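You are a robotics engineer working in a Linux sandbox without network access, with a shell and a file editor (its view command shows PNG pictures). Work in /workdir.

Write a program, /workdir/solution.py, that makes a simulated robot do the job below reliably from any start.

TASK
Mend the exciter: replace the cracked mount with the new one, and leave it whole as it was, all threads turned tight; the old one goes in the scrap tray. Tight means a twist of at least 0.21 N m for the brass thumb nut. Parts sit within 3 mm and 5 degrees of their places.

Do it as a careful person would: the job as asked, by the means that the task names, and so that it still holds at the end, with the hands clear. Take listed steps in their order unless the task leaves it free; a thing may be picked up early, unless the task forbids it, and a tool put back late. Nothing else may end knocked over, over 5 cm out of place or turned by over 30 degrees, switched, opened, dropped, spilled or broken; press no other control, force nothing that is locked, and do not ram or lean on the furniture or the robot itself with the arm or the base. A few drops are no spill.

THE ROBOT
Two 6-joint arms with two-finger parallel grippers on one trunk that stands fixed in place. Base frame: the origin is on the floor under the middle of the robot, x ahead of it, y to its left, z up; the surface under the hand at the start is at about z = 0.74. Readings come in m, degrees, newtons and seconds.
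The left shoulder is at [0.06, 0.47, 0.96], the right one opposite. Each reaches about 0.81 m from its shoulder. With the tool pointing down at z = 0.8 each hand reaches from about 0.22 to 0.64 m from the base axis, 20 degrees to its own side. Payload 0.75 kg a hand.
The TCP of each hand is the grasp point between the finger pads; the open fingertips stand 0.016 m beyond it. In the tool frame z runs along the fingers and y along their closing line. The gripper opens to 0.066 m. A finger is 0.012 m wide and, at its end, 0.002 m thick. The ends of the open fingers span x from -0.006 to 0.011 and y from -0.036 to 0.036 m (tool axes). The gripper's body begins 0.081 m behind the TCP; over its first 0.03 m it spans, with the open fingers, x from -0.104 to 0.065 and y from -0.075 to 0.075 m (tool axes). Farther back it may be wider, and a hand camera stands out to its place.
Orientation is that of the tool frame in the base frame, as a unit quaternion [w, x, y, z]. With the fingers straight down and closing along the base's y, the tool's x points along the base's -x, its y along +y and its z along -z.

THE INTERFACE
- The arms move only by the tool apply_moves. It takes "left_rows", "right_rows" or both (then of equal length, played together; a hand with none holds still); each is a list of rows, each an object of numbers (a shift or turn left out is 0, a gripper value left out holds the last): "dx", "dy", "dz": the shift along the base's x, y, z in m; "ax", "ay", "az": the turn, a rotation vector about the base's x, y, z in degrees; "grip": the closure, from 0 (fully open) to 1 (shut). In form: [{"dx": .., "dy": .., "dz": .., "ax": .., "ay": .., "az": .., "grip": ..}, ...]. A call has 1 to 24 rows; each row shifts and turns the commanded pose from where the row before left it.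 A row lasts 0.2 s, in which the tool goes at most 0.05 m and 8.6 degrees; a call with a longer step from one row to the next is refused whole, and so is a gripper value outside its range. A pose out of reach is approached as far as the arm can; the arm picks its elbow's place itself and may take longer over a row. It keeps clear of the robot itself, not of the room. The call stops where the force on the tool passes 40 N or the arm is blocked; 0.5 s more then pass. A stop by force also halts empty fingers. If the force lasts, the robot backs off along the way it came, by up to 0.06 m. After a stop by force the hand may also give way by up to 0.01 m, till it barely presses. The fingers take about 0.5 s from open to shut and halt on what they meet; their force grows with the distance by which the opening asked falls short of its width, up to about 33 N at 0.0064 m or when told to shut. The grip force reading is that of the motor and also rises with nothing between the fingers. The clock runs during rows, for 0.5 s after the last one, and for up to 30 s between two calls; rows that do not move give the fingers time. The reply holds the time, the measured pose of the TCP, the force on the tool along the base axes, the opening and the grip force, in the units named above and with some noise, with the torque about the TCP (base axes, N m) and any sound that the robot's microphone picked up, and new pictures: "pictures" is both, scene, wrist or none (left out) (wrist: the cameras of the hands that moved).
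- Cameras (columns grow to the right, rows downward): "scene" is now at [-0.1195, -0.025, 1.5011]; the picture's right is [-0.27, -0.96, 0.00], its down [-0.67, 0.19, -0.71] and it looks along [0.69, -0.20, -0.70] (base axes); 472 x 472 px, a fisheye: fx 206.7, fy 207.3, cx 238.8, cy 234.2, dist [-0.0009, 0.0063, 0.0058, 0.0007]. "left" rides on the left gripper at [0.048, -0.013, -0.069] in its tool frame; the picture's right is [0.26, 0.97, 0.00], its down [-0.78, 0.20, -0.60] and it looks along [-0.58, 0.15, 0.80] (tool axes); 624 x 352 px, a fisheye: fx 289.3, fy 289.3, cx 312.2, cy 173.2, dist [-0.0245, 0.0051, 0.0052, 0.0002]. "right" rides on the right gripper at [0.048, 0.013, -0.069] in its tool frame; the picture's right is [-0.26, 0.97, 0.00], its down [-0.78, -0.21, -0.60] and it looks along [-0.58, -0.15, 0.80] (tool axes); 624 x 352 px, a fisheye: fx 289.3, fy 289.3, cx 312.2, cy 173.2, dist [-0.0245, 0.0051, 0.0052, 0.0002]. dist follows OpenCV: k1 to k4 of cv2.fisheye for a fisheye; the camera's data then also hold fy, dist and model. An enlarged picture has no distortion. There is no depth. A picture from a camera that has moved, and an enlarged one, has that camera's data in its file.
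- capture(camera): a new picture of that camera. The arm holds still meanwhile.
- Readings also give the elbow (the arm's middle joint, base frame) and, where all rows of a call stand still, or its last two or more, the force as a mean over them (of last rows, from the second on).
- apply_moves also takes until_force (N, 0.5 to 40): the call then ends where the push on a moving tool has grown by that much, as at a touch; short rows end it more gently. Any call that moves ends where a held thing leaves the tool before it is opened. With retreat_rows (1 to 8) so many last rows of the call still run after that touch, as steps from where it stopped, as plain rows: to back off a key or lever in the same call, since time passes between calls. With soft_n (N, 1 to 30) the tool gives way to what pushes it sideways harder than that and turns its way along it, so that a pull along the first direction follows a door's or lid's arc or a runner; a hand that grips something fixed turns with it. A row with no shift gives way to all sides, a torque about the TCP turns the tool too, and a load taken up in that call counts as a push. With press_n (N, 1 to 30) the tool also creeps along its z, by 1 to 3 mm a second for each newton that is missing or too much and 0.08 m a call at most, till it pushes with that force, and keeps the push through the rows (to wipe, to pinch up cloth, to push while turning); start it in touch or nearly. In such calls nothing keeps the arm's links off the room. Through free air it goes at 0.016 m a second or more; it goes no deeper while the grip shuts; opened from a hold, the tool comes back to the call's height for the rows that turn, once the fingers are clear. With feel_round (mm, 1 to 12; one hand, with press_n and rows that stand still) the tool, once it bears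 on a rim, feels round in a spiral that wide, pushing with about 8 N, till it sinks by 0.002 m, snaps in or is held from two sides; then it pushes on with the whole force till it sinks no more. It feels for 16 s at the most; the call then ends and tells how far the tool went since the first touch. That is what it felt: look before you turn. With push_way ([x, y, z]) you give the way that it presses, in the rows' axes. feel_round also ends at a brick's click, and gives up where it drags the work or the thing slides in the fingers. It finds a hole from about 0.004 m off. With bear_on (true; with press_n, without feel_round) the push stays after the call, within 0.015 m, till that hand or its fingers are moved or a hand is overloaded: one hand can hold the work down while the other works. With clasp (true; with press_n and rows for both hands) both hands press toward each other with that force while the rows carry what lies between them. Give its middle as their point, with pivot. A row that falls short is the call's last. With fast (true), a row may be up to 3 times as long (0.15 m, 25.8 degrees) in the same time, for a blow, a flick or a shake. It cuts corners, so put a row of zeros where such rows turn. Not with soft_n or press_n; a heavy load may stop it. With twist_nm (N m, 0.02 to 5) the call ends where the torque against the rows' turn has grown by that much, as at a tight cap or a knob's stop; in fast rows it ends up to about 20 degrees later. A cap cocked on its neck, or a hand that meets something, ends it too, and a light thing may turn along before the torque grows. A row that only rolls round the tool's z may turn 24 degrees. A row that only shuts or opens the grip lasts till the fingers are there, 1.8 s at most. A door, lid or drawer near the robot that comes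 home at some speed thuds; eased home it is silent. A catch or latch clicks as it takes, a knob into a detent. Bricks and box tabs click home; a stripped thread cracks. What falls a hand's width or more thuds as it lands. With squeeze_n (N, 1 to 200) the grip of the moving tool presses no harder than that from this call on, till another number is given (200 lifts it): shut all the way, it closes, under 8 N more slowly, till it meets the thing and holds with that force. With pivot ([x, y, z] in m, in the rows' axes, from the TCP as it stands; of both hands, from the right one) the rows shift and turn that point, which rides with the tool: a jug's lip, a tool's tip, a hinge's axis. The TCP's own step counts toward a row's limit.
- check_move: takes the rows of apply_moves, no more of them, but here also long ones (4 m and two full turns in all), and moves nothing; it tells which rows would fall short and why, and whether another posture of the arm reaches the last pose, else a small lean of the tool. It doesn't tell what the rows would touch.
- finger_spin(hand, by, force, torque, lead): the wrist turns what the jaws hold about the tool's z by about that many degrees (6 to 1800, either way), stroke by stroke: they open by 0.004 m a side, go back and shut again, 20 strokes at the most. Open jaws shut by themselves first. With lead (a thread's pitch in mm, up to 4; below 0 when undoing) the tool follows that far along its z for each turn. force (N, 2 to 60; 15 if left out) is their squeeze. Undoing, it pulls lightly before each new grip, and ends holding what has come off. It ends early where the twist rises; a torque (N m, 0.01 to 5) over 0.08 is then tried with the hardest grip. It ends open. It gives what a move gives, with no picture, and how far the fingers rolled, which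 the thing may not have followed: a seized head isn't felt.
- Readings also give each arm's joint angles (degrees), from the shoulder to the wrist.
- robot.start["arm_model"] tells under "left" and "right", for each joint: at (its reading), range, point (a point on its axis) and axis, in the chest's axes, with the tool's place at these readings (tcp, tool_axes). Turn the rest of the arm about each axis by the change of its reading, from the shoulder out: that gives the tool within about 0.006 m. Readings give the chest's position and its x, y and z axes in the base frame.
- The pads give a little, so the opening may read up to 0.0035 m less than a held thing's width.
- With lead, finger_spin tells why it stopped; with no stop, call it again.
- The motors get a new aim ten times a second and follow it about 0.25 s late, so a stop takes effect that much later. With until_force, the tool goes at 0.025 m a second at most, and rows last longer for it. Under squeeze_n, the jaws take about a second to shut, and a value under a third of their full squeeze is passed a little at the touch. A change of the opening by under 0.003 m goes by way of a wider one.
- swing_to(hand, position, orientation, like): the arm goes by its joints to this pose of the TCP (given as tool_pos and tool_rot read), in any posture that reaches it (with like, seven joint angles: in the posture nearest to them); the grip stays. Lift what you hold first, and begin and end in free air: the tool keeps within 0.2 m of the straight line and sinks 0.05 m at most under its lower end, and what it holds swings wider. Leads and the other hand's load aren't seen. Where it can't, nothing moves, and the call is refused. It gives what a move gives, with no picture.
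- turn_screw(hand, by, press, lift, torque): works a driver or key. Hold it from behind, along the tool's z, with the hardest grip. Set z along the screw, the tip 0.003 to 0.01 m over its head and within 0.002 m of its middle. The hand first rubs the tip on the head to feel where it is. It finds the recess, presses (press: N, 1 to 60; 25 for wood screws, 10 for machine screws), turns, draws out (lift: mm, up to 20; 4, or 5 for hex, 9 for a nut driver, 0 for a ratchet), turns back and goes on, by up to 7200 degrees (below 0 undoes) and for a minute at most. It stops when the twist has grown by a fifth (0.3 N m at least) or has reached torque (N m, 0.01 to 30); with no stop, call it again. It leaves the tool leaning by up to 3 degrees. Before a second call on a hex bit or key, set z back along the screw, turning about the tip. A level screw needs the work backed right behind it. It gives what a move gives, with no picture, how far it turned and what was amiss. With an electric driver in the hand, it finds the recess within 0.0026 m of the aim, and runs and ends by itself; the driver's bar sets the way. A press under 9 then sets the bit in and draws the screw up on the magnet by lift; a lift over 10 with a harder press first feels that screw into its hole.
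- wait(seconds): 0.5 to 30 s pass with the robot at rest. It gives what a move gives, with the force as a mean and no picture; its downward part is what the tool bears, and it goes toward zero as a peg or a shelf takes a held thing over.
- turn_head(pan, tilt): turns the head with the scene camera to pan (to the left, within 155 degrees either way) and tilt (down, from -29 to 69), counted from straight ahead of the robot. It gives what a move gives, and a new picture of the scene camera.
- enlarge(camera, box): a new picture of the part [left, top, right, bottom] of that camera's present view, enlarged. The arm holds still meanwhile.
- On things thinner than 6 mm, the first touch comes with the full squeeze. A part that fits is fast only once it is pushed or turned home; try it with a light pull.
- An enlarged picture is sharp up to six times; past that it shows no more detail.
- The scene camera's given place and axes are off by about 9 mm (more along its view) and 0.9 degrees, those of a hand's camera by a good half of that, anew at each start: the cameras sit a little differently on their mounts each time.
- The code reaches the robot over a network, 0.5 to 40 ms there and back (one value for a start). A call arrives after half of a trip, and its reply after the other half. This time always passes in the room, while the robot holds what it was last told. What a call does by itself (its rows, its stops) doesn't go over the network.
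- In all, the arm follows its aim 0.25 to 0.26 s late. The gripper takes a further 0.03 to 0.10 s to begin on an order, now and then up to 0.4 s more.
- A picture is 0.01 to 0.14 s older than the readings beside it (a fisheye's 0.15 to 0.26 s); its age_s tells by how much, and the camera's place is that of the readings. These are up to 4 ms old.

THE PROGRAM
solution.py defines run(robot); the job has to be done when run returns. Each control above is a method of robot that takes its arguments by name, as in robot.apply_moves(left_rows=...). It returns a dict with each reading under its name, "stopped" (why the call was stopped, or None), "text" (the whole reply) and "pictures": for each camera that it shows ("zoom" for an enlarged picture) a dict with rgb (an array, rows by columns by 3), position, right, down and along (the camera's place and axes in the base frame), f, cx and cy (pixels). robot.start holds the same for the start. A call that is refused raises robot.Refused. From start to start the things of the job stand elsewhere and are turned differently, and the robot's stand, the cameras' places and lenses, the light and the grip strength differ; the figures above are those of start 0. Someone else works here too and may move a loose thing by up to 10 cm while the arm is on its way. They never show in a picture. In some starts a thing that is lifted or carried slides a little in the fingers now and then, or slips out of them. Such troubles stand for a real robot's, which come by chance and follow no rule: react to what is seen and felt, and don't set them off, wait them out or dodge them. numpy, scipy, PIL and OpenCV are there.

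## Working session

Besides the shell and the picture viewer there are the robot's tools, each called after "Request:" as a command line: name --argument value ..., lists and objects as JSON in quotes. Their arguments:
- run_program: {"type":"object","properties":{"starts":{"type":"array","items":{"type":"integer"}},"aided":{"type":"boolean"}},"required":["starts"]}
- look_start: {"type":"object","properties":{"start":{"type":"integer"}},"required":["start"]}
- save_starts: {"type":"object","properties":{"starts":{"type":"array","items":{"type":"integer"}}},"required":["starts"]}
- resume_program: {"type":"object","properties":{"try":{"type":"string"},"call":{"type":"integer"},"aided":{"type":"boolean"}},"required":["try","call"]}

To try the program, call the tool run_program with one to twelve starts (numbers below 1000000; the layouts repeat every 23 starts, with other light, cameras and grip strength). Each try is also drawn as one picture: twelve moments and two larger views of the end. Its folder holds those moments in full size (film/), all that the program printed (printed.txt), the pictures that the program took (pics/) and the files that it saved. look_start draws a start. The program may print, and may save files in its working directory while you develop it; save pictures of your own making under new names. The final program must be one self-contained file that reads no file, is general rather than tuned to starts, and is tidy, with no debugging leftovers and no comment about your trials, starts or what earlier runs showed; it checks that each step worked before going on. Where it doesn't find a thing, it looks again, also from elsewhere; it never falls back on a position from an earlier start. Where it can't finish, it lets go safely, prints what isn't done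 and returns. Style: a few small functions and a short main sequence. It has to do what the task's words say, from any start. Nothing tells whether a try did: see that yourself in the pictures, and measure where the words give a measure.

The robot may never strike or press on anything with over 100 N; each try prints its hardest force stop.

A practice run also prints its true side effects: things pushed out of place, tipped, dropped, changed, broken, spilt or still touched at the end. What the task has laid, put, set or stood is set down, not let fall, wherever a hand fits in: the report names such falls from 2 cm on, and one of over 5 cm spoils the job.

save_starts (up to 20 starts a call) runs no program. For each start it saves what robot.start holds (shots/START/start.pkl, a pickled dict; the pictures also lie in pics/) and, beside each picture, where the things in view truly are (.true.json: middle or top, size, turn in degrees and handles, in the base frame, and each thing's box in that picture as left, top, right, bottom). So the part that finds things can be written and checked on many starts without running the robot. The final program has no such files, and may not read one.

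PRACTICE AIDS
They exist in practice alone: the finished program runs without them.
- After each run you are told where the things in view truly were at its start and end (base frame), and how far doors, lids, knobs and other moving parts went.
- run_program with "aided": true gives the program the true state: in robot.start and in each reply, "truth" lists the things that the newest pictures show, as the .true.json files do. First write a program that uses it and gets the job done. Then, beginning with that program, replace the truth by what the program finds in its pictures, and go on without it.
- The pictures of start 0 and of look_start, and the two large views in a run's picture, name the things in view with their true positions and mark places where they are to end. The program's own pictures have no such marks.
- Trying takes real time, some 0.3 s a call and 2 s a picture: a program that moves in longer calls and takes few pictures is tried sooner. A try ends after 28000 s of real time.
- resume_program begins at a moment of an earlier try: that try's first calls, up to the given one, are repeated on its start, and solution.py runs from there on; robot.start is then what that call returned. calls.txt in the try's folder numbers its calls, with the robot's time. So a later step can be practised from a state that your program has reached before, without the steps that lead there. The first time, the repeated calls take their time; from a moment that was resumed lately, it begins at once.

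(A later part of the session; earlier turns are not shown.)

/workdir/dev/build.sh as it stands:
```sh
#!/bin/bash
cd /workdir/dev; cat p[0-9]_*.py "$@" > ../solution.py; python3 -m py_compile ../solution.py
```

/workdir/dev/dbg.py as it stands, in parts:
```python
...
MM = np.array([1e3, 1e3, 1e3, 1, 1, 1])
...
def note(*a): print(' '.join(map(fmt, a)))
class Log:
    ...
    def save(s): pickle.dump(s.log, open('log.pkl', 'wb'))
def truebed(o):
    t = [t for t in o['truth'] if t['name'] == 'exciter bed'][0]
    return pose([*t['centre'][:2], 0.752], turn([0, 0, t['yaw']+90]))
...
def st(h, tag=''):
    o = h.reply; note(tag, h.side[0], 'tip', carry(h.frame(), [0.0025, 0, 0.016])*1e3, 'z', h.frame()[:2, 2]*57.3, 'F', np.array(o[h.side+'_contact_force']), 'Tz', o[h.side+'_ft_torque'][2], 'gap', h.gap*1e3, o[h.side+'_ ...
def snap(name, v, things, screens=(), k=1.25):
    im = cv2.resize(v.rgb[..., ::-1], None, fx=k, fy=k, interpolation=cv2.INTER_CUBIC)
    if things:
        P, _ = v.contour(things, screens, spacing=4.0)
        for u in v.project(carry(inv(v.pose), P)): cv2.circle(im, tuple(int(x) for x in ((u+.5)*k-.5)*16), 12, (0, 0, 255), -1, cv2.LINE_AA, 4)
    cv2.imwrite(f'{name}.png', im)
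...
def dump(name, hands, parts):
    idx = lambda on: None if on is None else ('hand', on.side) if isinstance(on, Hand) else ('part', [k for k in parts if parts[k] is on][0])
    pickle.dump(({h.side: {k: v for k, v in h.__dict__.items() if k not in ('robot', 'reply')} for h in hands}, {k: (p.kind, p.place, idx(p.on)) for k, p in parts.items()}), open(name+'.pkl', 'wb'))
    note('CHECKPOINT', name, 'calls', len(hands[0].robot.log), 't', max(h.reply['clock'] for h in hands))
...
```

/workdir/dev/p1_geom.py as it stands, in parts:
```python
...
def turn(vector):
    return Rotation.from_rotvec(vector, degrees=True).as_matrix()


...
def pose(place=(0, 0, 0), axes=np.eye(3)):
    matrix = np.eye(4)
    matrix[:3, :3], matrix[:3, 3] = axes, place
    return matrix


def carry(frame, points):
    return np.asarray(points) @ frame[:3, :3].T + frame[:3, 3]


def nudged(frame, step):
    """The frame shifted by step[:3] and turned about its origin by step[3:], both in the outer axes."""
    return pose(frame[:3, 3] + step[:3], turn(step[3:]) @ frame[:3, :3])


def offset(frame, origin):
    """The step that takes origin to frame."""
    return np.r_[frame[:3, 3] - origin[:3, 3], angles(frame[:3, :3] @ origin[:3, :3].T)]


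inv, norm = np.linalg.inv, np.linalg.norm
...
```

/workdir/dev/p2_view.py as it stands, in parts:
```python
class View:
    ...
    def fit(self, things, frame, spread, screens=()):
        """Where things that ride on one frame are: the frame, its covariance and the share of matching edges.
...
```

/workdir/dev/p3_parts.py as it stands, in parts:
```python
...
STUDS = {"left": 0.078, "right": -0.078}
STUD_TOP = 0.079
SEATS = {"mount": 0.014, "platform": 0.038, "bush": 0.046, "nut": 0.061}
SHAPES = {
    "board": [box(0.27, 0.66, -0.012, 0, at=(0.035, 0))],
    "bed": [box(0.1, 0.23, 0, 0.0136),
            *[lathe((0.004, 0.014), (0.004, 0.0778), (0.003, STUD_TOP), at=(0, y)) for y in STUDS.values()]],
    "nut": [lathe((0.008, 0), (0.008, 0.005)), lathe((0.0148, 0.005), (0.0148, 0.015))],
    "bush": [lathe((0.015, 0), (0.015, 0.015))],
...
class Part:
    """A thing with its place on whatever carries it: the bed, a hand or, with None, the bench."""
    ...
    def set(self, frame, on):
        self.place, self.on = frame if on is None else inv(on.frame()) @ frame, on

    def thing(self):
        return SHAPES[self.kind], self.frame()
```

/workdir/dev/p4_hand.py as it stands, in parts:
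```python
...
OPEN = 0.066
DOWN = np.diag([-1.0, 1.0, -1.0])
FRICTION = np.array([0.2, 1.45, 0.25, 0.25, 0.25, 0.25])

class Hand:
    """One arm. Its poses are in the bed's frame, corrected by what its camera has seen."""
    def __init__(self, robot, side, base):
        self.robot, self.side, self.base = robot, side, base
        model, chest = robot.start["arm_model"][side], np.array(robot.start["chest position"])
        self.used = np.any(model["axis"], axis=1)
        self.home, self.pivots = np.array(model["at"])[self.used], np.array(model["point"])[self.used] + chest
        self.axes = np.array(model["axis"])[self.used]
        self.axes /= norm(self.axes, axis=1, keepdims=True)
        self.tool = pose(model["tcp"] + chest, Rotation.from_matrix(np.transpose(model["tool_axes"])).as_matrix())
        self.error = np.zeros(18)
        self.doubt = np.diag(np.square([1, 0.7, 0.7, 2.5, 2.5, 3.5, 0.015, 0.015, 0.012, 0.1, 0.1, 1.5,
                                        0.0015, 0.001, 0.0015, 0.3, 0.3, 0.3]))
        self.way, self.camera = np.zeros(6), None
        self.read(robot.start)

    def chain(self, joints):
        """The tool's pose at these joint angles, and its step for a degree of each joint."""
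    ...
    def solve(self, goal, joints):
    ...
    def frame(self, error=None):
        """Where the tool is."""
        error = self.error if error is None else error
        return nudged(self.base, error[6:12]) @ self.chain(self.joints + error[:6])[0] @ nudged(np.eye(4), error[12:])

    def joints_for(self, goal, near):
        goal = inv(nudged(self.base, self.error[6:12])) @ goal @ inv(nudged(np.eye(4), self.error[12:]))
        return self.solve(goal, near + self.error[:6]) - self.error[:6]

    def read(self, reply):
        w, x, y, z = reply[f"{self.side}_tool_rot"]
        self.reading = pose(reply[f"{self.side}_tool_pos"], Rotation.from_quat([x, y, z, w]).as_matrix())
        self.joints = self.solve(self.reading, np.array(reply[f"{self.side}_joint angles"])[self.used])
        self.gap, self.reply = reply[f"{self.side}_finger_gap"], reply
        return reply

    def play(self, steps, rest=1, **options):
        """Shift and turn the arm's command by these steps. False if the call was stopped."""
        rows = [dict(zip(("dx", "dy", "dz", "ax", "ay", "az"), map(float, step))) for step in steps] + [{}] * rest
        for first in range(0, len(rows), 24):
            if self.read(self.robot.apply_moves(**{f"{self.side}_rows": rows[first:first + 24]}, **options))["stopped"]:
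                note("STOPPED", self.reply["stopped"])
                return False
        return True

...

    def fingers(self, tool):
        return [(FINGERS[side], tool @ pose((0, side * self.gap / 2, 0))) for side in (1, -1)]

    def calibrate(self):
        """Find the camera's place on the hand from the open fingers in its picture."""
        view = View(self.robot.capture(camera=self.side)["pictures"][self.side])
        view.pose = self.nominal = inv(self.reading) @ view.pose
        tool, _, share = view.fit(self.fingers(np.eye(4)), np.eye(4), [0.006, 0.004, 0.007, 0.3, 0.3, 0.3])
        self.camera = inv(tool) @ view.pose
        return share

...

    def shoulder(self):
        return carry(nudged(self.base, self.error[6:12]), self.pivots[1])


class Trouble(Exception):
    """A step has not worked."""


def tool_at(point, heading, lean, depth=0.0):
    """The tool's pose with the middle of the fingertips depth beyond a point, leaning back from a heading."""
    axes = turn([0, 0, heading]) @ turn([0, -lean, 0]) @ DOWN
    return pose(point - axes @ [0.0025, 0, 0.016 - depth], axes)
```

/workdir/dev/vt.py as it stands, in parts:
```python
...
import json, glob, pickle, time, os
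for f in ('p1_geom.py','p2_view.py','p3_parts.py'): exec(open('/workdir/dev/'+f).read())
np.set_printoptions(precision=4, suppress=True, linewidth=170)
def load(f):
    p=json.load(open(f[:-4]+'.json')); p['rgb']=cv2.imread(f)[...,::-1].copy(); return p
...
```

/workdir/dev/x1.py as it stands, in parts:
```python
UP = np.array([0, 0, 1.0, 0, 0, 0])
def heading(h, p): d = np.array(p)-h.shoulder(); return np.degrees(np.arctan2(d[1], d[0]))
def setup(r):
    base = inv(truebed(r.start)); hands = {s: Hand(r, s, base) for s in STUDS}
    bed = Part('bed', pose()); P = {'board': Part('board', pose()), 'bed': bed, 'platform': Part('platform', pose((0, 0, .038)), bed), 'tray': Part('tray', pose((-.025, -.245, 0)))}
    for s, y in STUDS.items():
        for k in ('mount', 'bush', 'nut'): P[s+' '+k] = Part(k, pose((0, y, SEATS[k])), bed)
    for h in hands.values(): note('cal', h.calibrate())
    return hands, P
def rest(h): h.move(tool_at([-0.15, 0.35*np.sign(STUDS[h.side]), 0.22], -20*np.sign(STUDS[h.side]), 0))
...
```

View /workdir/dev/m.png

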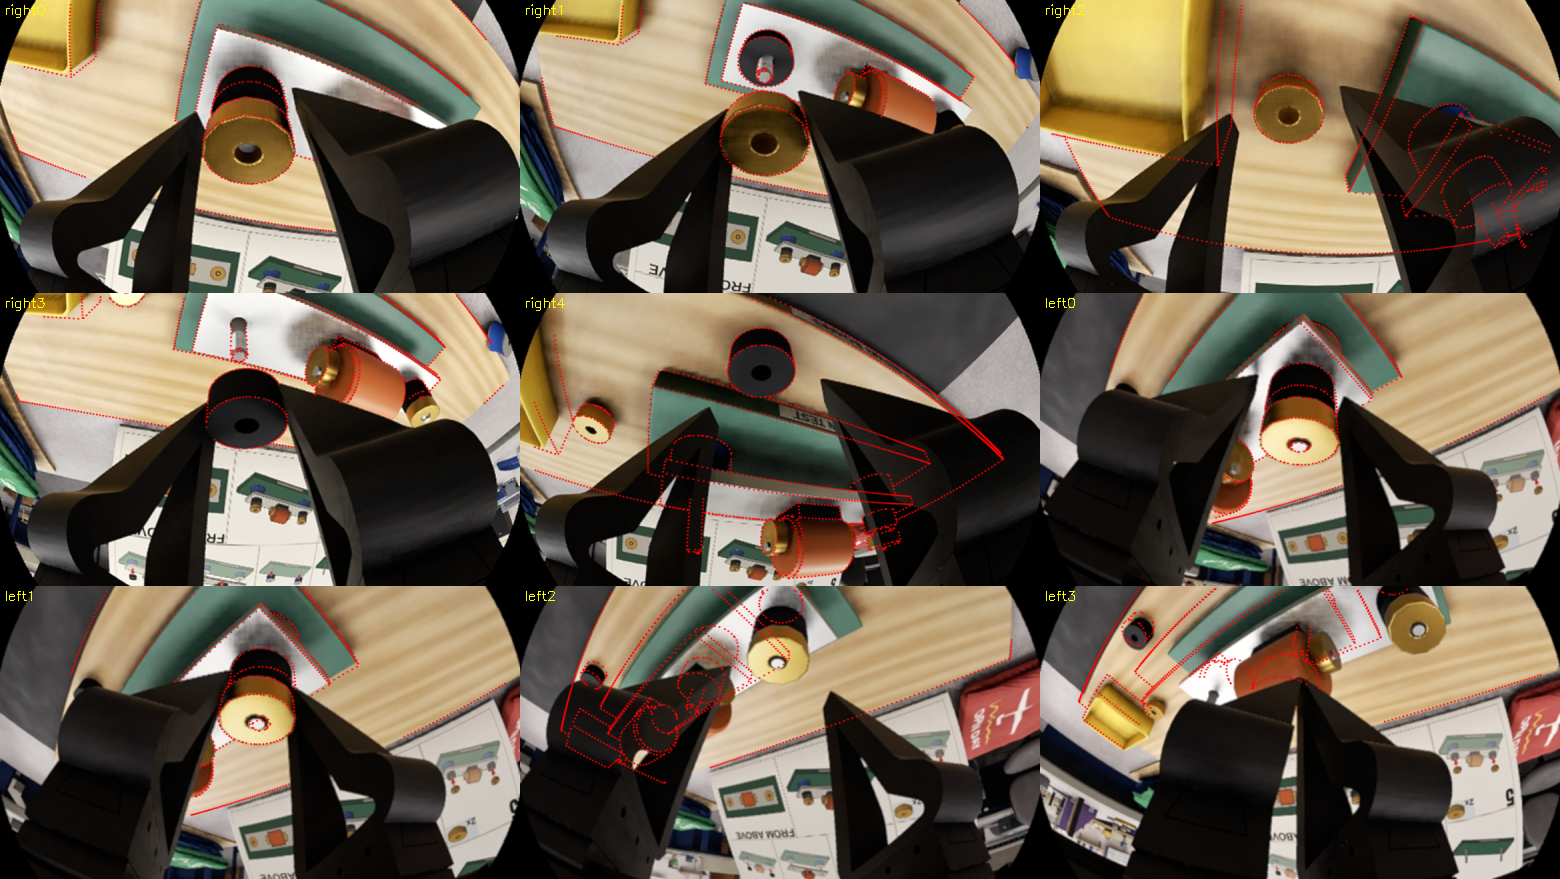

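```bash
cd /workdir/dev; export OMP_NUM_THREADS=1 OPENBLAS_NUM_THREADS=1; cat > t7.py <<'E'
from vt import *
exec(open('p4_hand.py').read())
import sys
class R: pass
run,start,side,t0,t1=sys.argv[1],sys.argv[2],sys.argv[3],float(sys.argv[4]),float(sys.argv[5])
r=R(); r.start=pickle.load(open(f'../shots/{start}/start.pkl','rb')); h=Hand(r,side,np.eye(4)); order=h.reading.copy()
for name,kw,o in pickle.load(open(run+'/log.pkl','rb')):
    if side+'_tool_pos' not in o: continue
    rows=kw.get(side+'_rows',[]); tot=np.zeros(6)
    for row in rows:
        s=np.array([row.get(k,0) for k in ('dx','dy','dz','ax','ay','az')],float); order=nudged(order,s); tot+=s
    last=h.joints; h.read(o)
    if o['stopped']: order=h.reading
    if tot.any() and t0<o['clock']<t1:
        try: lag=h.solve(order,h.joints)-h.joints
        except Exception: lag=np.zeros(6)
        f=lambda a,k=1:' '.join('%6.*f'%(k,x) for x in a)
        print('%6.1f %2d cmd'%(o['clock'],len(rows)),f(tot[:3]*1e3),'pos',f(h.reading[:3,3]*1e3),'dq',f((h.joints-last)[[1,2,4]]),'lag',f(lag),'q3 %.0f'%h.joints[2],'F',f(o[side+'_contact_force'],0))
E
python3 t7.py ../runs/013_start0 0 left 0 238; python3 t7.py ../runs/013_start0 0 right 0 19;  python3 t7.py ../runs/013_start0 0 right 165 225
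```

```text
   3.0  8 cmd    7.1  164.1  -50.8 pos  346.6  263.4  992.6 dq  -21.9   40.7  -20.0 lag    0.2   -0.9    0.5   -0.7   -0.6    0.4 q3 103 F     10     -7      3
 225.7 14 cmd  144.3 -270.9 -124.1 pos  490.6   -1.3  870.2 dq   65.1  -82.5    6.1 lag    0.6    2.3   -4.8   -1.2    1.9    0.3 q3 21 F    -15     14     -1
 228.1  2 cmd    9.7   -4.0   18.4 pos  496.6   -6.1  865.4 dq   -5.4   12.3  -11.3 lag    0.2   -1.5   -1.3   -0.9    0.3    1.0 q3 32 F     17    -19      0
 230.5  3 cmd   -2.2    0.9    0.0 pos  495.8   -4.6  863.5 dq   -0.4    1.2   -0.6 lag    0.3   -1.0   -2.7   -0.9    1.7    0.4 q3 33 F     16    -17     -2
 231.6  3 cmd   -1.7   -0.1    0.0 pos  493.7   -4.9  877.2 dq   -0.0   -2.6    3.1 lag    0.4   -0.4   -1.2   -1.1   -0.2    0.7 q3 31 F    -11     12     -5
 233.8  8 cmd   -3.9    4.1  -72.9 pos  492.2   -3.1  821.3 dq    2.4    5.8   -7.0 lag    0.4    1.5   -2.2   -1.1    1.0    0.8 q3 36 F      3     -2      5
 234.9  3 cmd    0.9   -1.1    0.0 pos  492.0   -2.9  817.5 dq    0.6   -0.6    0.3 lag    0.4    1.6   -3.1   -1.2    1.4    1.0 q3 36 F    -19     19      2
 236.0  3 cmd    1.1   -1.3    0.0 pos  494.1   -4.9  817.5 dq    0.4   -0.7   -0.3 lag    0.4    0.7   -1.3   -1.2    0.3    0.9 q3 35 F     14    -14      9
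 236.9  2 cmd    0.0    0.0    0.0 pos  493.6   -7.1  818.3 dq   -0.3    0.5   -0.8 lag    0.4    0.7   -1.2   -1.5    0.6    0.5 q3 36 F      2     -4      5
   6.5  9 cmd  133.9   45.5 -152.6 pos  490.3 -167.6  884.0 dq   28.0  -14.2  -18.3 lag    0.2    1.1   -1.9   -0.6    0.4    0.1 q3 70 F    -12     -7      0
   9.0  3 cmd    1.7    4.8  -27.2 pos  496.0 -160.2  861.6 dq    1.3    2.3   -6.4 lag    0.2    0.8   -0.6   -0.5   -0.1    0.4 q3 72 F      2      1      4
  11.5  3 cmd   -0.9   -0.2    0.0 pos  495.7 -160.8  860.4 dq    0.1    0.1   -0.0 lag    0.3    0.6   -0.4   -0.6   -0.2    0.5 q3 73 F     -1     -0      4
  12.6  3 cmd   -0.7    0.1    0.0 pos  495.6 -160.9  860.1 dq   -0.0    0.1   -0.1 lag    0.3    0.5   -0.3   -0.6   -0.2    0.5 q3 73 F     -1     -2      4
  14.1  5 cmd   -2.5    1.4  -23.0 pos  492.3 -160.2  838.9 dq    0.9    2.7   -4.1 lag    0.5    1.1   -1.0   -1.2    0.2    1.1 q3 75 F      3      1      4
  15.2  3 cmd    1.9   -0.5    0.0 pos  492.0 -160.3  836.9 dq    0.2   -0.1    0.0 lag    0.4    1.1   -1.4   -1.2    0.4    1.0 q3 75 F     -4     -3      3
  16.4  3 cmd    2.1   -0.4    0.0 pos  492.9 -160.7  834.8 dq    0.4   -0.3    0.0 lag    0.3    1.0   -1.7   -1.1    0.6    0.8 q3 75 F    -12     -7      1
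  17.5  3 cmd    1.5   -0.1    0.0 pos  493.9 -161.7  834.6 dq    0.1   -0.1    0.0 lag    0.3    1.1   -2.0   -1.2    0.8    0.9 q3 75 F    -13     -8      1
  18.6  3 cmd    0.8    0.6    0.0 pos  495.1 -161.2  835.5 dq    0.1   -0.3    0.1 lag    0.4    1.3   -2.1   -1.2    0.9    1.0 q3 75 F    -10     -6      2
 170.7  7 cmd    5.1    4.2   64.4 pos  499.3 -158.2  873.5 dq   -3.2   -3.1    5.3 lag    0.3   -1.9   -1.4   -0.9    0.7    0.5 q3 70 F      1      0     -8
 173.5  5 cmd   -1.5  -87.6   -3.8 pos  499.6 -242.2  879.9 dq   -8.5   13.8   -4.8 lag    0.1   -1.8    0.2   -0.8   -0.7    0.6 q3 84 F     14      7     -2
 175.2  6 cmd   -8.7   -2.3 -120.2 pos  494.4 -244.5  784.9 dq    8.1    6.3  -14.6 lag    0.4    1.9   -1.3   -1.3    0.6    1.4 q3 90 F      3      4      9
 178.5  8 cmd    6.8   -0.4  -24.2 pos  500.4 -242.3  770.1 dq    2.7   -1.9   -0.8 lag    0.1    3.0   -1.3   -1.3   -0.6    0.9 q3 89 F    -19     -7     23
 180.7  3 cmd    5.7    3.6   55.2 pos  497.1 -243.4  788.5 dq   -2.3    0.0    3.4 lag    0.0   -1.3   -1.1   -0.9    0.3    0.9 q3 88 F      4      3     -6
 183.6  6 cmd   -5.0   -0.1  114.4 pos  496.5 -242.8  900.5 dq  -10.0   -6.2   16.5 lag    0.3   -1.7   -0.9   -1.0    0.1    0.8 q3 82 F     -1      0     -6
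 186.1  5 cmd   -5.5   76.3  -46.4 pos  495.9 -164.5  879.9 dq    0.9    4.9  -20.0 lag    0.3    0.7    0.1   -1.3   -0.7    0.7 q3 87 F      2      0      4
 188.7  3 cmd   -0.8   -0.3  -34.3 pos  493.0 -165.3  845.4 dq    2.5    3.0   -5.8 lag    0.1    1.2   -0.8   -0.9   -0.1    0.5 q3 90 F      2      1      4
 191.4  3 cmd    2.3    0.3    0.0 pos  491.8 -166.0  840.7 dq    0.4    0.0    0.0 lag   -0.1    1.1   -1.5   -0.9    0.3    0.5 q3 90 F     -9     -5      2
 192.5  3 cmd    3.1    0.8    0.0 pos  495.1 -165.1  840.5 dq    0.6   -1.0    0.4 lag   -0.0    1.0   -1.5   -0.9    0.3    0.7 q3 89 F    -10     -6      0
 193.7  3 cmd    0.8    0.1    0.0 pos  496.2 -165.5  840.5 dq    0.1   -0.2    0.1 lag    0.0    1.0   -1.5   -1.0    0.3    0.8 q3 89 F    -11     -8      1
 195.0  4 cmd    0.6   -1.1  -17.5 pos  501.2 -165.0  827.1 dq    1.7    0.0   -2.6 lag    0.3    0.9   -0.5   -1.8   -0.2    1.8 q3 89 F      2      0      5
 196.1  3 cmd   -3.2   -0.3    0.0 pos  498.3 -166.7  822.7 dq    0.1    0.8   -0.5 lag    0.5    0.3   -0.4   -1.8   -0.1    1.9 q3 90 F      3      2      2
 197.2  3 cmd   -1.1    0.9    0.0 pos  496.0 -167.0  821.0 dq   -0.1    0.4   -0.2 lag    0.5    0.3   -0.7   -2.0   -0.0    1.9 q3 90 F      5      2      2
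 198.4  3 cmd    0.5    1.2    0.0 pos  495.8 -167.0  820.8 dq   -0.0    0.1   -0.1 lag    0.6    0.5   -1.1   -2.0    0.1    2.0 q3 90 F     -4     -3      1
 199.5  3 cmd    0.6    1.2    0.0 pos  495.8 -165.3  821.1 dq    0.1   -0.2   -0.0 lag    0.5    0.6   -1.2   -1.9    0.3    1.8 q3 90 F    -10     -7      2
 204.9 10 cmd    4.6    4.7   79.4 pos  497.7 -161.6  878.2 dq   -5.1   -3.2    7.7 lag    0.3   -1.6   -1.3   -1.0    0.4    1.1 q3 87 F      0      0     -6
 207.7  5 cmd  -79.9    6.3   -4.1 pos  421.4 -153.5  882.1 dq   -9.5   15.1   -5.5 lag    0.4   -1.5   -0.4   -1.4    0.1    1.2 q3 102 F     10      7     -2
 209.4  6 cmd   -3.9   -8.0 -111.5 pos  418.7 -161.6  790.0 dq   10.1    4.4  -13.3 lag    0.5    1.2   -1.2   -2.2    0.6    2.5 q3 107 F      2      1      4
 212.6  7 cmd    4.0    6.4  -17.2 pos  421.3 -156.0  774.8 dq    2.7   -1.1   -1.9 lag    0.5    1.5   -1.1   -2.6   -0.5    2.8 q3 105 F     -7     -7     11
 214.8  3 cmd    5.0    4.6   53.8 pos  421.1 -153.9  804.0 dq   -4.0   -0.5    4.5 lag    0.2   -1.5   -1.0   -1.4    0.2    1.3 q3 105 F     -1     -1     -8
 217.8  6 cmd   -4.1   -0.3  101.8 pos  420.1 -151.6  906.2 dq  -10.8   -5.5   16.5 lag    0.1   -1.5   -0.9   -0.8   -0.1    0.8 q3 99 F      0     -0     -7
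 221.2 14 cmd  -73.0 -281.2   78.5 pos  348.5 -429.1  998.7 dq  -30.1   16.6   30.9 lag    0.6   -0.6   -0.1   -1.1   -1.1    0.8 q3 116 F      1      1     -6
```

```bash
cd /workdir/dev; python3 - <<'E'
s=open('p4_hand.py').read()
a=s.index('    def play(self'); b=s.index('    def fingers(self')
new='''    def play(self, orders, **options):
        """Command the arm through a list of poses and gaps. False if the call was stopped."""
        rows = []
        for order in orders:
            if np.ndim(order) == 0:
                rows.append({"grip": float(np.clip(1 - order / OPEN, 0, 1))})
                continue
            step = offset(order, self.order).round(7)
            rolls = norm(step[:3]) < 1e-6 and norm(np.cross(step[3:], order[:3, 2])) < 1e-3
            count = int(max(norm(step[:3]) / 0.045, norm(step[3:]) / (23 if rolls else 8.2))) + 1
            rows += [dict(zip(("dx", "dy", "dz", "ax", "ay", "az"), (step / count).tolist()))] * count
            self.order = order
        for first in range(0, len(rows), 24):
            if self.read(self.robot.apply_moves(**{f"{self.side}_rows": rows[first:first + 24]}, **options))["stopped"]:
                note("STOPPED", self.reply["stopped"])
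                self.order = self.reading
                return False
        return True

    def move(self, goal, pace=0.025, free=True, **options):
        """Go straight to a pose, ending slowly. Each joint is led by the lag that its friction causes."""
        start, joints, orders = self.frame(), self.joints, []
        step = offset(goal, start)
        length, left = max(norm(step[:3]), norm(step[3:]) / 280), [0]
        while left[-1] < length:
            left.append(left[-1] + min(pace, 0.001 + 0.6 * left[-1]))
        for share in 1 - np.array(left[-2::-1]) / left[-1]:
            joints, last = self.joints_for(nudged(start, step * share), joints), joints
            self.rising = np.where(np.abs(joints - last) > 0.005, joints > last, self.rising)
            orders.append(self.chain(joints + np.where(self.rising, *self.lags))[0])
        done = self.play(orders + orders[-1:], **options)
        if done and free:
            self.lags += np.where([self.rising, ~self.rising], 0.7, 0.35) * (joints - self.joints).clip(-1, 1)
        return done

    def settle(self, goal, within, tries=5):
        """Centre the tool over a pose with the light joints only: the heavy ones move in jerks."""
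        for _ in range(tries):
            miss = offset(goal, self.frame())
            TRACE.append(miss * MM)
            if norm(miss[:2]) < within:
                return True
            jacobian = self.chain(self.joints)[1][:, LIGHT]
            weights = np.array([1000, 1000, 0, 0.3, 0.3, 0.3])
            miss = np.r_[self.base[:3, :3].T @ miss[:3], 0, 0, 0]
            step = np.linalg.lstsq(jacobian * weights[:, None], miss * weights, rcond=0.01)[0]
            order = self.solve(self.order, self.joints)
            turned = (step > 0) != self.rising[LIGHT]
            order[LIGHT] += 0.8 * step + turned * np.sign(step) * 1.2 * FRICTION[LIGHT]
            self.rising[LIGHT] = step > 0
            self.play([self.chain(order)[0]] * 2)
        return False

    def rolled(self, degrees):
        """The arm's command, turned about the hand's own axis."""
        return self.order @ pose(axes=turn([0, 0, degrees]))

    def grip(self, gap, **options):
        self.play([gap, self.order], **options)
        return self.gap

'''
s=s[:a]+new+s[b:]
s=s.replace('''        self.way, self.camera = np.zeros(6), None
        self.read(robot.start)
''','''        self.rising, self.lags = np.zeros(6, bool), np.array([0, -0.3, -0.65, 0, 0, 0]) + [FRICTION, -FRICTION]
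        self.read(robot.start)
        self.order, self.camera = self.reading, None
''').replace('FRICTION = np.array([0.2, 1.45, 0.25, 0.25, 0.25, 0.25])','FRICTION = np.array([0.12, 1.3, 0.6, 0.25, 0.4, 0.25])\nLIGHT = [0, 3, 4, 5]')
open('p4_hand.py','w').write(s)
E
echo 'TRACE = []' >> dbg.py
cat > e10.py <<'E'
def run(robot):
    r = Log(robot); hands, P = setup(r); rng = np.random.default_rng(0)
    try:
        for s, lean in (('right', 18), ('left', 16), ('left', 26)):
            h = hands[s]; rest(hands['left' if s == 'right' else 'right']); E = []; S = []
            for k in range(6):
                c = np.array([0, STUDS[s], 0.1])+rng.uniform(-1, 1, 3)*[0.003, 0.003, 0]; g = tool_at(c, heading(h, c), lean); e = []
                h.move(nudged(g, np.r_[-0.05, np.sign(STUDS[s])*0.08, 0.05, 0, 0, 0]))
                for dz in (0.045, 0.03, 0.02, 0.01, 0):
                    h.move(nudged(g, UP*dz)); e.append(-offset(nudged(g, UP*dz), h.frame())*MM)
                TRACE.clear(); h.settle(g, 0, 5); E.append(e+[-x for x in TRACE[1:]])
            E = np.array(E); note(s, lean, 'q3', h.joints[2], 'lags', h.lags)
            note('  lat', np.sqrt((E[..., :2]**2).sum(2).mean(0)), 'z', np.sqrt((E[..., 2]**2).mean(0)), 'rot', np.sqrt((E[..., 3:]**2).sum(2).mean(0)))
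            note('  mean x', E[..., 0].mean(0), 'y', E[..., 1].mean(0), 'z', E[..., 2].mean(0))
    finally:
        r.save()
E
./build.sh dbg.py x1.py e10.py
```

```text
(no output)
```

Request:
run_program --starts '[0]' --aided true

```text
start 0: the program crashed; ended at 146 s after 93 calls; force stops 0; side effects: none; picture: runs/014_start0/film.png
truly, at the start (base frame, m): exciter bed middle [0.495, -0.085, 0.791], turned -90.0 degrees; motor platform middle [0.495, -0.085, 0.817], turned -90.0 degrees; mount middle [0.381, 0.117, 0.759], turned -5.0 degrees; top bush middle [0.495, -0.007, 0.805], turned -90.0 degrees; mount middle [0.495, -0.163, 0.778], turned -90.0 degrees; top bush middle [0.495, -0.163, 0.805], turned -90.0 degrees; brass thumb nut middle [0.495, -0.007, 0.82], turned -90.0 degrees; brass thumb nut middle [0.495, -0.163, 0.82], turned -90.0 degrees; cracked mount middle [0.495, -0.007, 0.778], turned -90.0 degrees; scrap tray top [0.47, -0.33, 0.756], turned -90.0 degrees; scrap tray middle [0.47, -0.33, 0.767], turned -90.0 degrees; exciter repair board middle [0.53, -0.085, 0.746], turned -90.0 degrees
truly, at the end (base frame, m): exciter bed middle [0.495, -0.085, 0.791], turned -90.0 degrees; motor platform middle [0.495, -0.085, 0.817], turned -90.0 degrees; mount middle [0.381, 0.117, 0.759], turned -5.0 degrees; mount middle [0.495, -0.163, 0.778], turned -90.0 degrees; top bush middle [0.495, -0.163, 0.805], turned -90.0 degrees; brass thumb nut middle [0.495, -0.163, 0.82], turned -90.0 degrees; scrap tray top [0.47, -0.33, 0.756], turned -90.0 degrees; exciter repair board middle [0.53, -0.085, 0.746], turned -90.0 degrees; scrap tray middle [0.47, -0.33, 0.767], turned -90.0 degrees; exciter leaflet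 middle [0.785, -0.052, 0.873], turned -90.0 degrees; red t-shirt middle [0.786, 0.285, 0.751]
cal 0.83
cal 0.85
right 18 q3 87.05 lags [0.3 0.7 -0.2 -0.9 0.2 0.7 0.1 -1.4 -1.1 -0.9 -0.3 0.7]
  lat [2.1 1.6 1.5 1.1 1.3 1.1 1.0 1.0 0.9] z [1.1 2.2 1.6 1.6 1.4 1.2 1.9 2.1 2.4] rot [0.5 0.4 0.4 0.4 0.4 0.4 0.4 0.4 0.3]
  mean x [1.4 -1.3 -1.0 -0.6 0.5 -0.7 -0.7 0.1 -0.4] y [0.3 -0.6 0.1 -0.5 0.5 -0.5 -0.5 0.1 -0.2] z [0.1 -2.1 -0.8 -0.9 0.7 -0.9 -1.5 -1.8 -2.3]
Traceback (most recent call last):
  File "solution.py", line 517, in run
    h.move(nudged(g, UP*dz)); e.append(-offset(nudged(g, UP*dz), h.frame())*MM)
    ~~~~~~^^^^^^^^^^^^^^^^^^
  File "solution.py", line 337, in move
    joints, last = self.joints_for(nudged(start, step * share), joints), joints
                   ~~~~~~~~~~~~~~~^^^^^^^^^^^^^^^^^^^^^^^^^^^^^^^^^^^^^
  File "solution.py", line 301, in joints_for
    return self.solve(goal, near + self.error[:6]) - self.error[:6]
           ~~~~~~~~~~^^^^^^^^^^^^^^^^^^^^^^^^^^^^^
  File "solution.py", line 292, in solve
    raise Trouble(f"a pose is out of the {self.side} arm's reach")
<run_path>.Trouble: a pose is out of the left arm's reach
```

```bash
cd /workdir/dev; export OMP_NUM_THREADS=1 OPENBLAS_NUM_THREADS=1; cat > t8.py <<'E'
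from vt import *
exec(open('p4_hand.py').read())
class R: pass
r=R(); r.start=pickle.load(open('../shots/0/start.pkl','rb')); h=Hand(r,'left',np.eye(4))
print(h.pivots, h.axes, r.start['arm_model']['left']['range'], r.start['arm_model']['right']['range'])
for q3 in range(0,130,10):
    q=h.joints.copy(); q[2]=q3; T,J=h.chain(q); w=carry(T,[0,0,-0.2]); print(q3, round(norm(w-h.pivots[1]),4), end=' | ')
print()
for s in list(range(20)):
    t=json.load(open(f'../shots/{s}/pics/000_scene.true.json'))['things']; b=[x for x in t if x['name']=='exciter bed']
    m=[x for x in t if x['name']=='mount' and x['centre'][2]<0.772]
    if b: print(s,b[0]['centre'][:2],b[0]['yaw'],[(x['centre'],x['tilt']) for x in m], end='\n')
E
python3 t8.py
```

```text
[[0.0601 0.4701 0.9121]
 [0.0601 0.4701 0.9601]
 [0.1611 0.3368 1.2162]
 [0.2812 0.1782 1.2362]
 [0.3413 0.0989 1.2462]
 [0.3404 0.1    1.1415]] [[ 0.      0.     -1.    ]
 [ 0.7971  0.6038  0.    ]
 [ 0.7971  0.6038  0.    ]
 [-0.6008  0.7931 -0.0999]
 [ 0.7971  0.6038 -0.0005]
 [ 0.0088 -0.0109  0.9999]] [[-175.0, 175.0], [-104.0, 70.0], [0.0, 0.0], [2.0, 178.0], [-175.0, 175.0], [-105.0, 126.0], [-175.0, 175.0]] [[-175.0, 175.0], [-104.0, 70.0], [0.0, 0.0], [2.0, 178.0], [-175.0, 175.0], [-105.0, 126.0], [-175.0, 175.0]]
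0 0.6028 | 10 0.6057 | 20 0.604 | 30 0.5977 | 40 0.5869 | 50 0.5716 | 60 0.5519 | 70 0.528 | 80 0.5001 | 90 0.4685 | 100 0.4332 | 110 0.3947 | 120 0.3531 | 
0 [0.495, -0.085] -90.0 [([0.381, 0.117, 0.759], 24)]
1 [0.494, 0.021] -92.0 [([0.393, 0.286, 0.761], 38)]
2 [0.493, -0.011] -91.0 [([0.379, 0.029, 0.759], 23)]
3 [0.495, 0.015] -90.0 [([0.398, 0.285, 0.764], 0)]
4 [0.495, 0.015] -90.0 [([0.381, 0.269, 0.759], 24)]
5 [0.49, 0.025] -91.0 [([0.423, 0.294, 0.764], 0)]
6 [0.493, 0.014] -90.0 [([0.392, 0.273, 0.764], 0)]
7 [0.493, -0.077] -90.0 [([0.461, 0.203, 0.764], 0)]
8 [0.492, 0.024] -90.0 [([0.453, 0.277, 0.764], 0)]
9 [0.499, -0.079] -92.0 [([0.447, 0.178, 0.764], 0)]
10 [0.549, 0.152] -89.0 [([0.471, 0.412, 0.764], 0)]
11 [0.495, 0.015] -90.0 [([0.436, 0.271, 0.764], 0)]
12 [0.553, 0.139] -91.0 [([0.48, 0.4, 0.764], 0)]
13 [0.495, 0.015] -90.0 [([0.379, 0.13, 0.758], 21)]
14 [0.49, -0.072] -91.0 [([0.396, 0.2, 0.764], 0)]
15 [0.494, -0.011] -89.0 [([0.441, 0.282, 0.764], 0)]
16 [0.491, 0.032] -92.0 [([0.38, 0.297, 0.758], 21)]
17 [0.495, 0.023] -89.0 [([0.448, 0.288, 0.764], 0)]
18 [0.492, 0.024] -90.0 [([0.394, 0.302, 0.764], 0)]
19 [0.495, 0.015] -90.0 [([0.384, 0.275, 0.76], 28)]
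```

```bash
cd /workdir/dev; python3 - <<'E'
s=open('p4_hand.py').read()
s=s.replace("np.where([self.rising, ~self.rising], 0.7, 0.35)","np.where([self.rising, ~self.rising], 0.4, 0.25)")
s=s.replace('''            TRACE.append(miss * MM)
''','')
s=s.replace('''            order = self.solve(self.order, self.joints)
            turned = (step > 0) != self.rising[LIGHT]
            order[LIGHT] += 0.8 * step + turned * np.sign(step) * 1.2 * FRICTION[LIGHT]
            self.rising[LIGHT] = step > 0
            self.play([self.chain(order)[0]] * 2)
        return False
''','''            order = self.joints + self.lags.mean(0)
            order[LIGHT] += step + np.sign(step) * FRICTION[LIGHT]
            aim = self.joints[LIGHT] + step
            self.play([self.chain(order)[0]] * 2)
            self.lags[:, LIGHT] += 0.4 * (aim - self.joints[LIGHT]).clip(-0.5, 0.5)
        return False

    def relax(self):
        """Take all push off the joints, so that the arm rests where it is."""
        self.play([self.chain(self.joints + self.lags.mean(0))[0]])
''')
s=s.replace('''    def shoulder(self):
        return carry(nudged(self.base, self.error[6:12]), self.pivots[1])
''','''    def shoulder(self):
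        return carry(self.base, self.pivots[1])

    def bearing(self, point):
        return heading_of(point - self.shoulder())

    def distance(self, point):
        return norm((point - self.shoulder())[..., :2], axis=-1)

    def stretch(self, tool):
        """How far the wrist is from the shoulder."""
        return norm(carry(tool, [0, 0, -0.2]) - self.shoulder())
''')
a=s.index('def tool_at')
s=s[:a]+'''def tool_at(point, heading, lean):
    """The tool's pose with the middle of the fingertips at a point, leaning back from a heading."""
    axes = turn([0, 0, heading]) @ turn([0, -lean, 0]) @ DOWN
    return pose(point - axes @ TIP, axes)


def hand_points(gap):
    """Points on the fingers, the camera and the near end of the gripper's body, in the tool's frame."""
    fingers = [(x, side * (gap * 500 + y), 16 - d) for d in (0, 8, 16, 25, 35, 45, 60) for side in (1, -1)
               for x in (-3 - 0.35 * d, 2, 8 + 0.2 * d) for y in (0.1 * d, 2 + 0.41 * d)]
    camera = [(x, y, -55) for x in (30, 50, 70) for y in (-35, -12, 12, 35)]
    body = [(x, y, -81) for x in range(-100, 71, 17) for y in range(-75, 76, 15)]
    return np.array(fingers + camera + body) / 1000
'''
s=s.replace('DOWN = np','TIP = np.array([0.002, 0, 0.016])\nDOWN = np')
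open('p4_hand.py','w').write(s)
s=open('p1_geom.py').read()
s=s.replace('''def offset(frame''','''def raised(frame, height):
    return pose(frame[:3, 3] + [0, 0, height], frame[:3, :3])


def heading_of(vector):
    return np.degrees(np.arctan2(vector[1], vector[0]))


def tilt_of(frame):
    return np.degrees(np.arccos(np.clip(frame[2, 2], -1, 1)))


def offset(frame''')
open('p1_geom.py','w').write(s)
s=open('p3_parts.py').read()
s+='''
    def distance(self, points):
        """For each of its solids, how far the points are from it at least."""
        local = carry(inv(self.frame()), points)
        return np.array([(local @ s.planes[:, :3].T + s.planes[:, 3]).max(1) for s in SHAPES[self.kind]])
'''
open('p3_parts.py','w').write(s)
E
cat > x2.py <<'E'


# kind: height of the fingertips on it, its width, squeeze
GRIPS = {"nut": (0.006, 0.03, 15), "bush": (0.006, 0.03, 15), "mount": (0.013, 0.04, 15), "platform": (0.024, 0.042, 200)}
ROOM = 0.014
FLAT = [.003, .003, .0003, .05, .05, 1]
HELD = [.002, .002, .002, 3, 3, 1]


def setup(r):
    base = inv(truebed(r.start)); hands = {s: Hand(r, s, base) for s in STUDS}
    bed = Part('bed', pose()); P = {'board': Part('board', pose()), 'bed': bed, 'platform': Part('platform', pose((0, 0, .038)), bed), 'tray': Part('tray', pose((-.025, -.245, 0)))}
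    for s, y in STUDS.items():
        for k in ('mount', 'bush', 'nut'): P[s+' '+k] = Part(k, pose((0, y, SEATS[k])), bed)
    m = [t for t in r.start['truth'] if t['name'] == 'mount' and t['centre'][2] < 0.772][0]; R = turn([0, -m['tilt'], 0])
    P['new mount'] = Part('mount', pose(carry(base, m['centre'])-R @ [0, 0, .012], R))
    for h in hands.values(): note('cal', h.calibrate())
    return hands, P


class Job:
    def __init__(self, hands, parts):
        self.hands, self.parts, self.bed = hands, parts, parts['bed']
        self.n = 0

    def shot(self, view, tag):
        self.n += 1; snap(f's{self.n:02}_{tag}', view, [p.thing() for p in self.parts.values()], view.hand.fingers(view.hand.frame()))

    def others(self, *parts):
        return [p for p in self.parts.values() if p not in parts]

    def look(self, hand, *unsure):
        unsure = [*unsure, *[p for p in self.parts.values() if isinstance(p.on, Hand)]]
        view = hand.look([p.thing() for p in self.others(*unsure)], [p.thing() for p in unsure])
        view.hand = hand
        return view

    def locate(self, view, part, spread):
        group = [p for p in self.parts.values() if part in (p, p.on)]
        frame, _, share = view.fit([(SHAPES[p.kind], inv(part.frame()) @ p.frame()) for p in group], part.frame(), spread,
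                                   [*view.hand.fingers(view.hand.frame()), *[p.thing() for p in self.others(*group)]])
        note('  locate', part.kind, offset(frame, part.frame())*MM, '->', frame[:3, 3]*1e3, share)
        if share > 0.4:
            part.set(frame, part.on)
        return share > 0.4

    def use(self, hand):
        """Clear the way for a hand."""
        for other in self.hands.values():
            side = np.sign(STUDS[other.side])
            rest = tool_at(carry(other.base, [0.33, 0.36 * side, 0.95]), -20 * side, 0)
            if other is not hand and norm(offset(rest, other.frame())[:3]) > 0.03:
                other.move(rest, pace=0.04)
        return hand

    def stance(self, hand, part, point, leans, headings=None):
        """The heading and lean that reach a point and keep the hand clear of other things, with their cost."""
        points, options = hand_points(GRIPS[part.kind][1] + ROOM), []
        bearing = hand.bearing(point)
        for heading in bearing + np.arange(-60, 61, 15) if headings is None else headings:
            for lean in leans:
                tool = tool_at(point, heading, lean)
                gaps = np.concatenate([p.distance(carry(tool, points)).min(1) for p in self.others(part)])
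                stretch = hand.stretch(raised(tool, max(0.03, 0.11 - point[2])))
                cost = (((0.012 - gaps).clip(0) / 0.004) ** 2).sum() + (max(stretch - 0.575, 0) / 0.005) ** 2
                options.append((cost + ((heading - bearing) / 45) ** 2 + (lean - leans[0]) / 5, heading, lean))
        return min(options)

    def travel(self, hand, goal, part=None):
        """Go to a pose over the top of everything."""
        floor = 0.11 + (0 if part is None else hand.frame()[2, 3] - part.frame()[2, 3] - 0.016) + 0.016
        for frame in (hand.frame(), goal):
            if frame[2, 3] < floor - 0.005:
                hand.move(raised(frame, floor - frame[2, 3]))
        hand.move(goal)

    def reach_for(self, hand, part, goal):
        """Lower the open fingers round a part; goal gives the tool's pose from the part's frame."""
        hand.grip(GRIPS[part.kind][1] + ROOM, squeeze_n=200)
        top = 0.038 if part.kind == 'platform' else 0.018
        for height in (top + 0.03, top):
            (self.travel if height > top else Hand.move)(hand, raised(goal(), height))
            view = self.look(hand, *[part] * (part.on is None))
            self.locate(view, part.on or part, FLAT if tilt_of(part.frame()) < 5 else [.003, .003, .002, 4, 4, 1])
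        self.shot(view, 'over')
        hand.settle(goal(), 0.0015)
        for _ in range(3):
            hand.move(goal(), pace=0.008)
            miss = offset(goal(), hand.frame()); note('  miss', miss*MM)
            if abs(miss[2]) < 0.0028:
                break
            hand.move(raised(goal(), 0.012))
        hand.settle(goal(), 0.0012); st(hand, 'at')

    def take(self, hand, part, heading, lean):
        height, width, squeeze = GRIPS[part.kind]
        self.reach_for(hand, part, lambda: tool_at(carry(part.frame(), [0, 0, height]), heading, lean))
        hand.relax()
        hand.play([0, hand.order, hand.order], squeeze_n=squeeze); st(hand, 'shut')
        rise = STUD_TOP + 0.012 - part.frame()[2, 3] if part.on else 0.02
        start = hand.frame(); part.set(part.frame(), hand)
        for height in (0.015, rise):
            hand.move(raised(start, height), pace=0.008, free=height == rise); st(hand, 'lift')
            if hand.frame()[2, 3] < start[2, 3] + height - 0.009: raise Trouble('stuck')
        view = self.look(hand); self.locate(view, part, HELD); self.shot(view, 'held'); note('  inhand', offset(inv(part.place), pose(axes=DOWN))*MM)

    def holding(self, hand, part, place, heading):
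        """The tool's pose that holds the part upright at a place."""
        axes = inv(part.place)[:3, :3]
        if part.kind == 'platform':
            return place @ inv(part.place)
        return pose(place[:3, 3], turn([0, 0, heading - heading_of(-axes[:, 0])])) @ inv(part.place)

    def put(self, hand, part, place, heading):
        self.travel(hand, raised(self.holding(hand, part, place, heading), 0.02), part)
        view = self.look(hand); self.locate(view, part, HELD)
        hand.move(raised(self.holding(hand, part, place, heading), -0.004), pace=0.006, free=False); st(hand, 'down'); note('  part', offset(part.frame(), place)[:3]*1e3, tilt_of(part.frame()))
        frame = part.frame()
        part.set(pose([*frame[:2, 3], place[2, 3]], turn([0, 0, heading_of(frame[:3, 0])])), None)
        self.let_go(hand, part); view = self.look(hand, part); self.locate(view, part, FLAT); self.shot(view, 'put')

    def let_go(self, hand, part):
        hand.relax(); hand.grip(GRIPS[part.kind][1] + ROOM)
        hand.move(raised(hand.frame(), 0.045 if part.kind == 'platform' else 0.03), pace=0.01)

    def spot(self, part, hands, near):
        """A free place on the board within reach."""
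        grid = np.array([(x, y, 0.008) for x in np.arange(-0.08, 0.135, 0.01) for y in np.arange(-0.3, 0.301, 0.01)])
        cost = 10 * norm(grid - near, axis=1)
        for y in np.linspace(-0.08, 0.08, 5) if part.kind == 'platform' else [0]:
            gaps = np.vstack([p.distance(grid + [0, y, 0]) for p in self.others(part, self.parts['board'])]).min(0)
            cost += ((0.06 - gaps).clip(0) / 0.015) ** 2 + 100 * (np.abs(grid[:, 1] + y) > 0.301)
        cost += ((-0.05 - grid[:, 0]).clip(0) / 0.02) ** 2
        for hand in hands:
            cost += ((hand.distance(grid) - 0.6).clip(0) / 0.02) ** 2
        return pose(grid[cost.argmin()] * [1, 1, 0])

    def plan(self, part, place):
        options = []
        for hand in self.hands.values():
            for lean in (20, 25, 30):
                ends = [self.stance(hand, part, carry(frame, [0, 0, GRIPS[part.kind][0]]), [lean], [heading_of(frame[:3, 0]) - 90 * np.sign(STUDS[hand.side])] if part.kind == 'platform' else None) for frame in (part.frame(), place)]
                options.append((ends[0][0] + ends[1][0] + (lean - 20) / 5, hand.side, lean, ends[0][1], ends[1][1]))
        note('PLAN', part.kind, place[:3, 3]*1e3, *min(options))
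        return min(options)

    def nearer(self, part):
        return min(self.hands.values(), key=lambda hand: hand.distance(part.frame()[:3, 3]))

    def park(self, part, place=None):
        place = self.spot(part, [self.nearer(part)], part.frame()[:3, 3]) if place is None else place
        _, side, lean, first, last = self.plan(part, place)
        hand = self.use(self.hands[side])
        self.take(hand, part, first, lean); self.put(hand, part, place, last)

    def at_nut(self, nut, hand, height=0.003):
        def goal():
            point = nut.frame()[:3, 3] * [1, 1, 0] + [0, 0, 0.066 + height]
            tools = [tool_at(point, hand.bearing(point), lean) for lean in range(0, 30)]
            return next(tool for tool in tools if hand.stretch(raised(tool, 0.05)) < 0.596) @ pose((0.001, 0, 0))
        self.reach_for(hand, nut, goal); hand.relax(); return goal

    def stroke(self, hand, degrees, squeeze, **options):
        middle, back, ahead = hand.order, hand.rolled(-degrees / 2), hand.rolled(degrees / 2)
        return hand.play([back, back, 0, ahead, ahead, 0.04, middle], squeeze_n=squeeze, **options)

    def undo(self, nut):
        hand = self.use(self.nearer(nut)); goal = self.at_nut(nut, hand)
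        self.stroke(hand, -40, 200)
        for k in range(9):
            low = nut.place[2, 3]
            for _ in range(4): self.stroke(hand, -90, 6)
            view = self.look(hand, nut); self.locate(view, self.bed, FLAT); self.locate(view, nut, [.0003, .0003, .002, .3, .3, .1]); st(hand, 'spun')
            nut.place = pose([0, np.sign(nut.place[1, 3]) * 0.078, nut.place[2, 3]])
            if k > 1 and nut.place[2, 3] < low + 0.0006: break
E
cat > e11.py <<'E'
def run(robot):
    r = Log(robot); hands, P = setup(r); J = Job(hands, P)
    try:
        for s in ('right', 'left'):
            J.undo(P[s+' nut']); J.park(P[s+' nut']); J.park(P[s+' bush'])
        dump('bare', list(hands.values()), P)
        J.park(P['platform'])
        dump('off', list(hands.values()), P)
        J.park(P['left mount'], P['tray'].frame() @ pose((0, 0, .004)))
        dump('scrapped', list(hands.values()), P)
    finally:
        r.save()
E
./build.sh dbg.py x2.py e11.py
```

```text
(no output)
```

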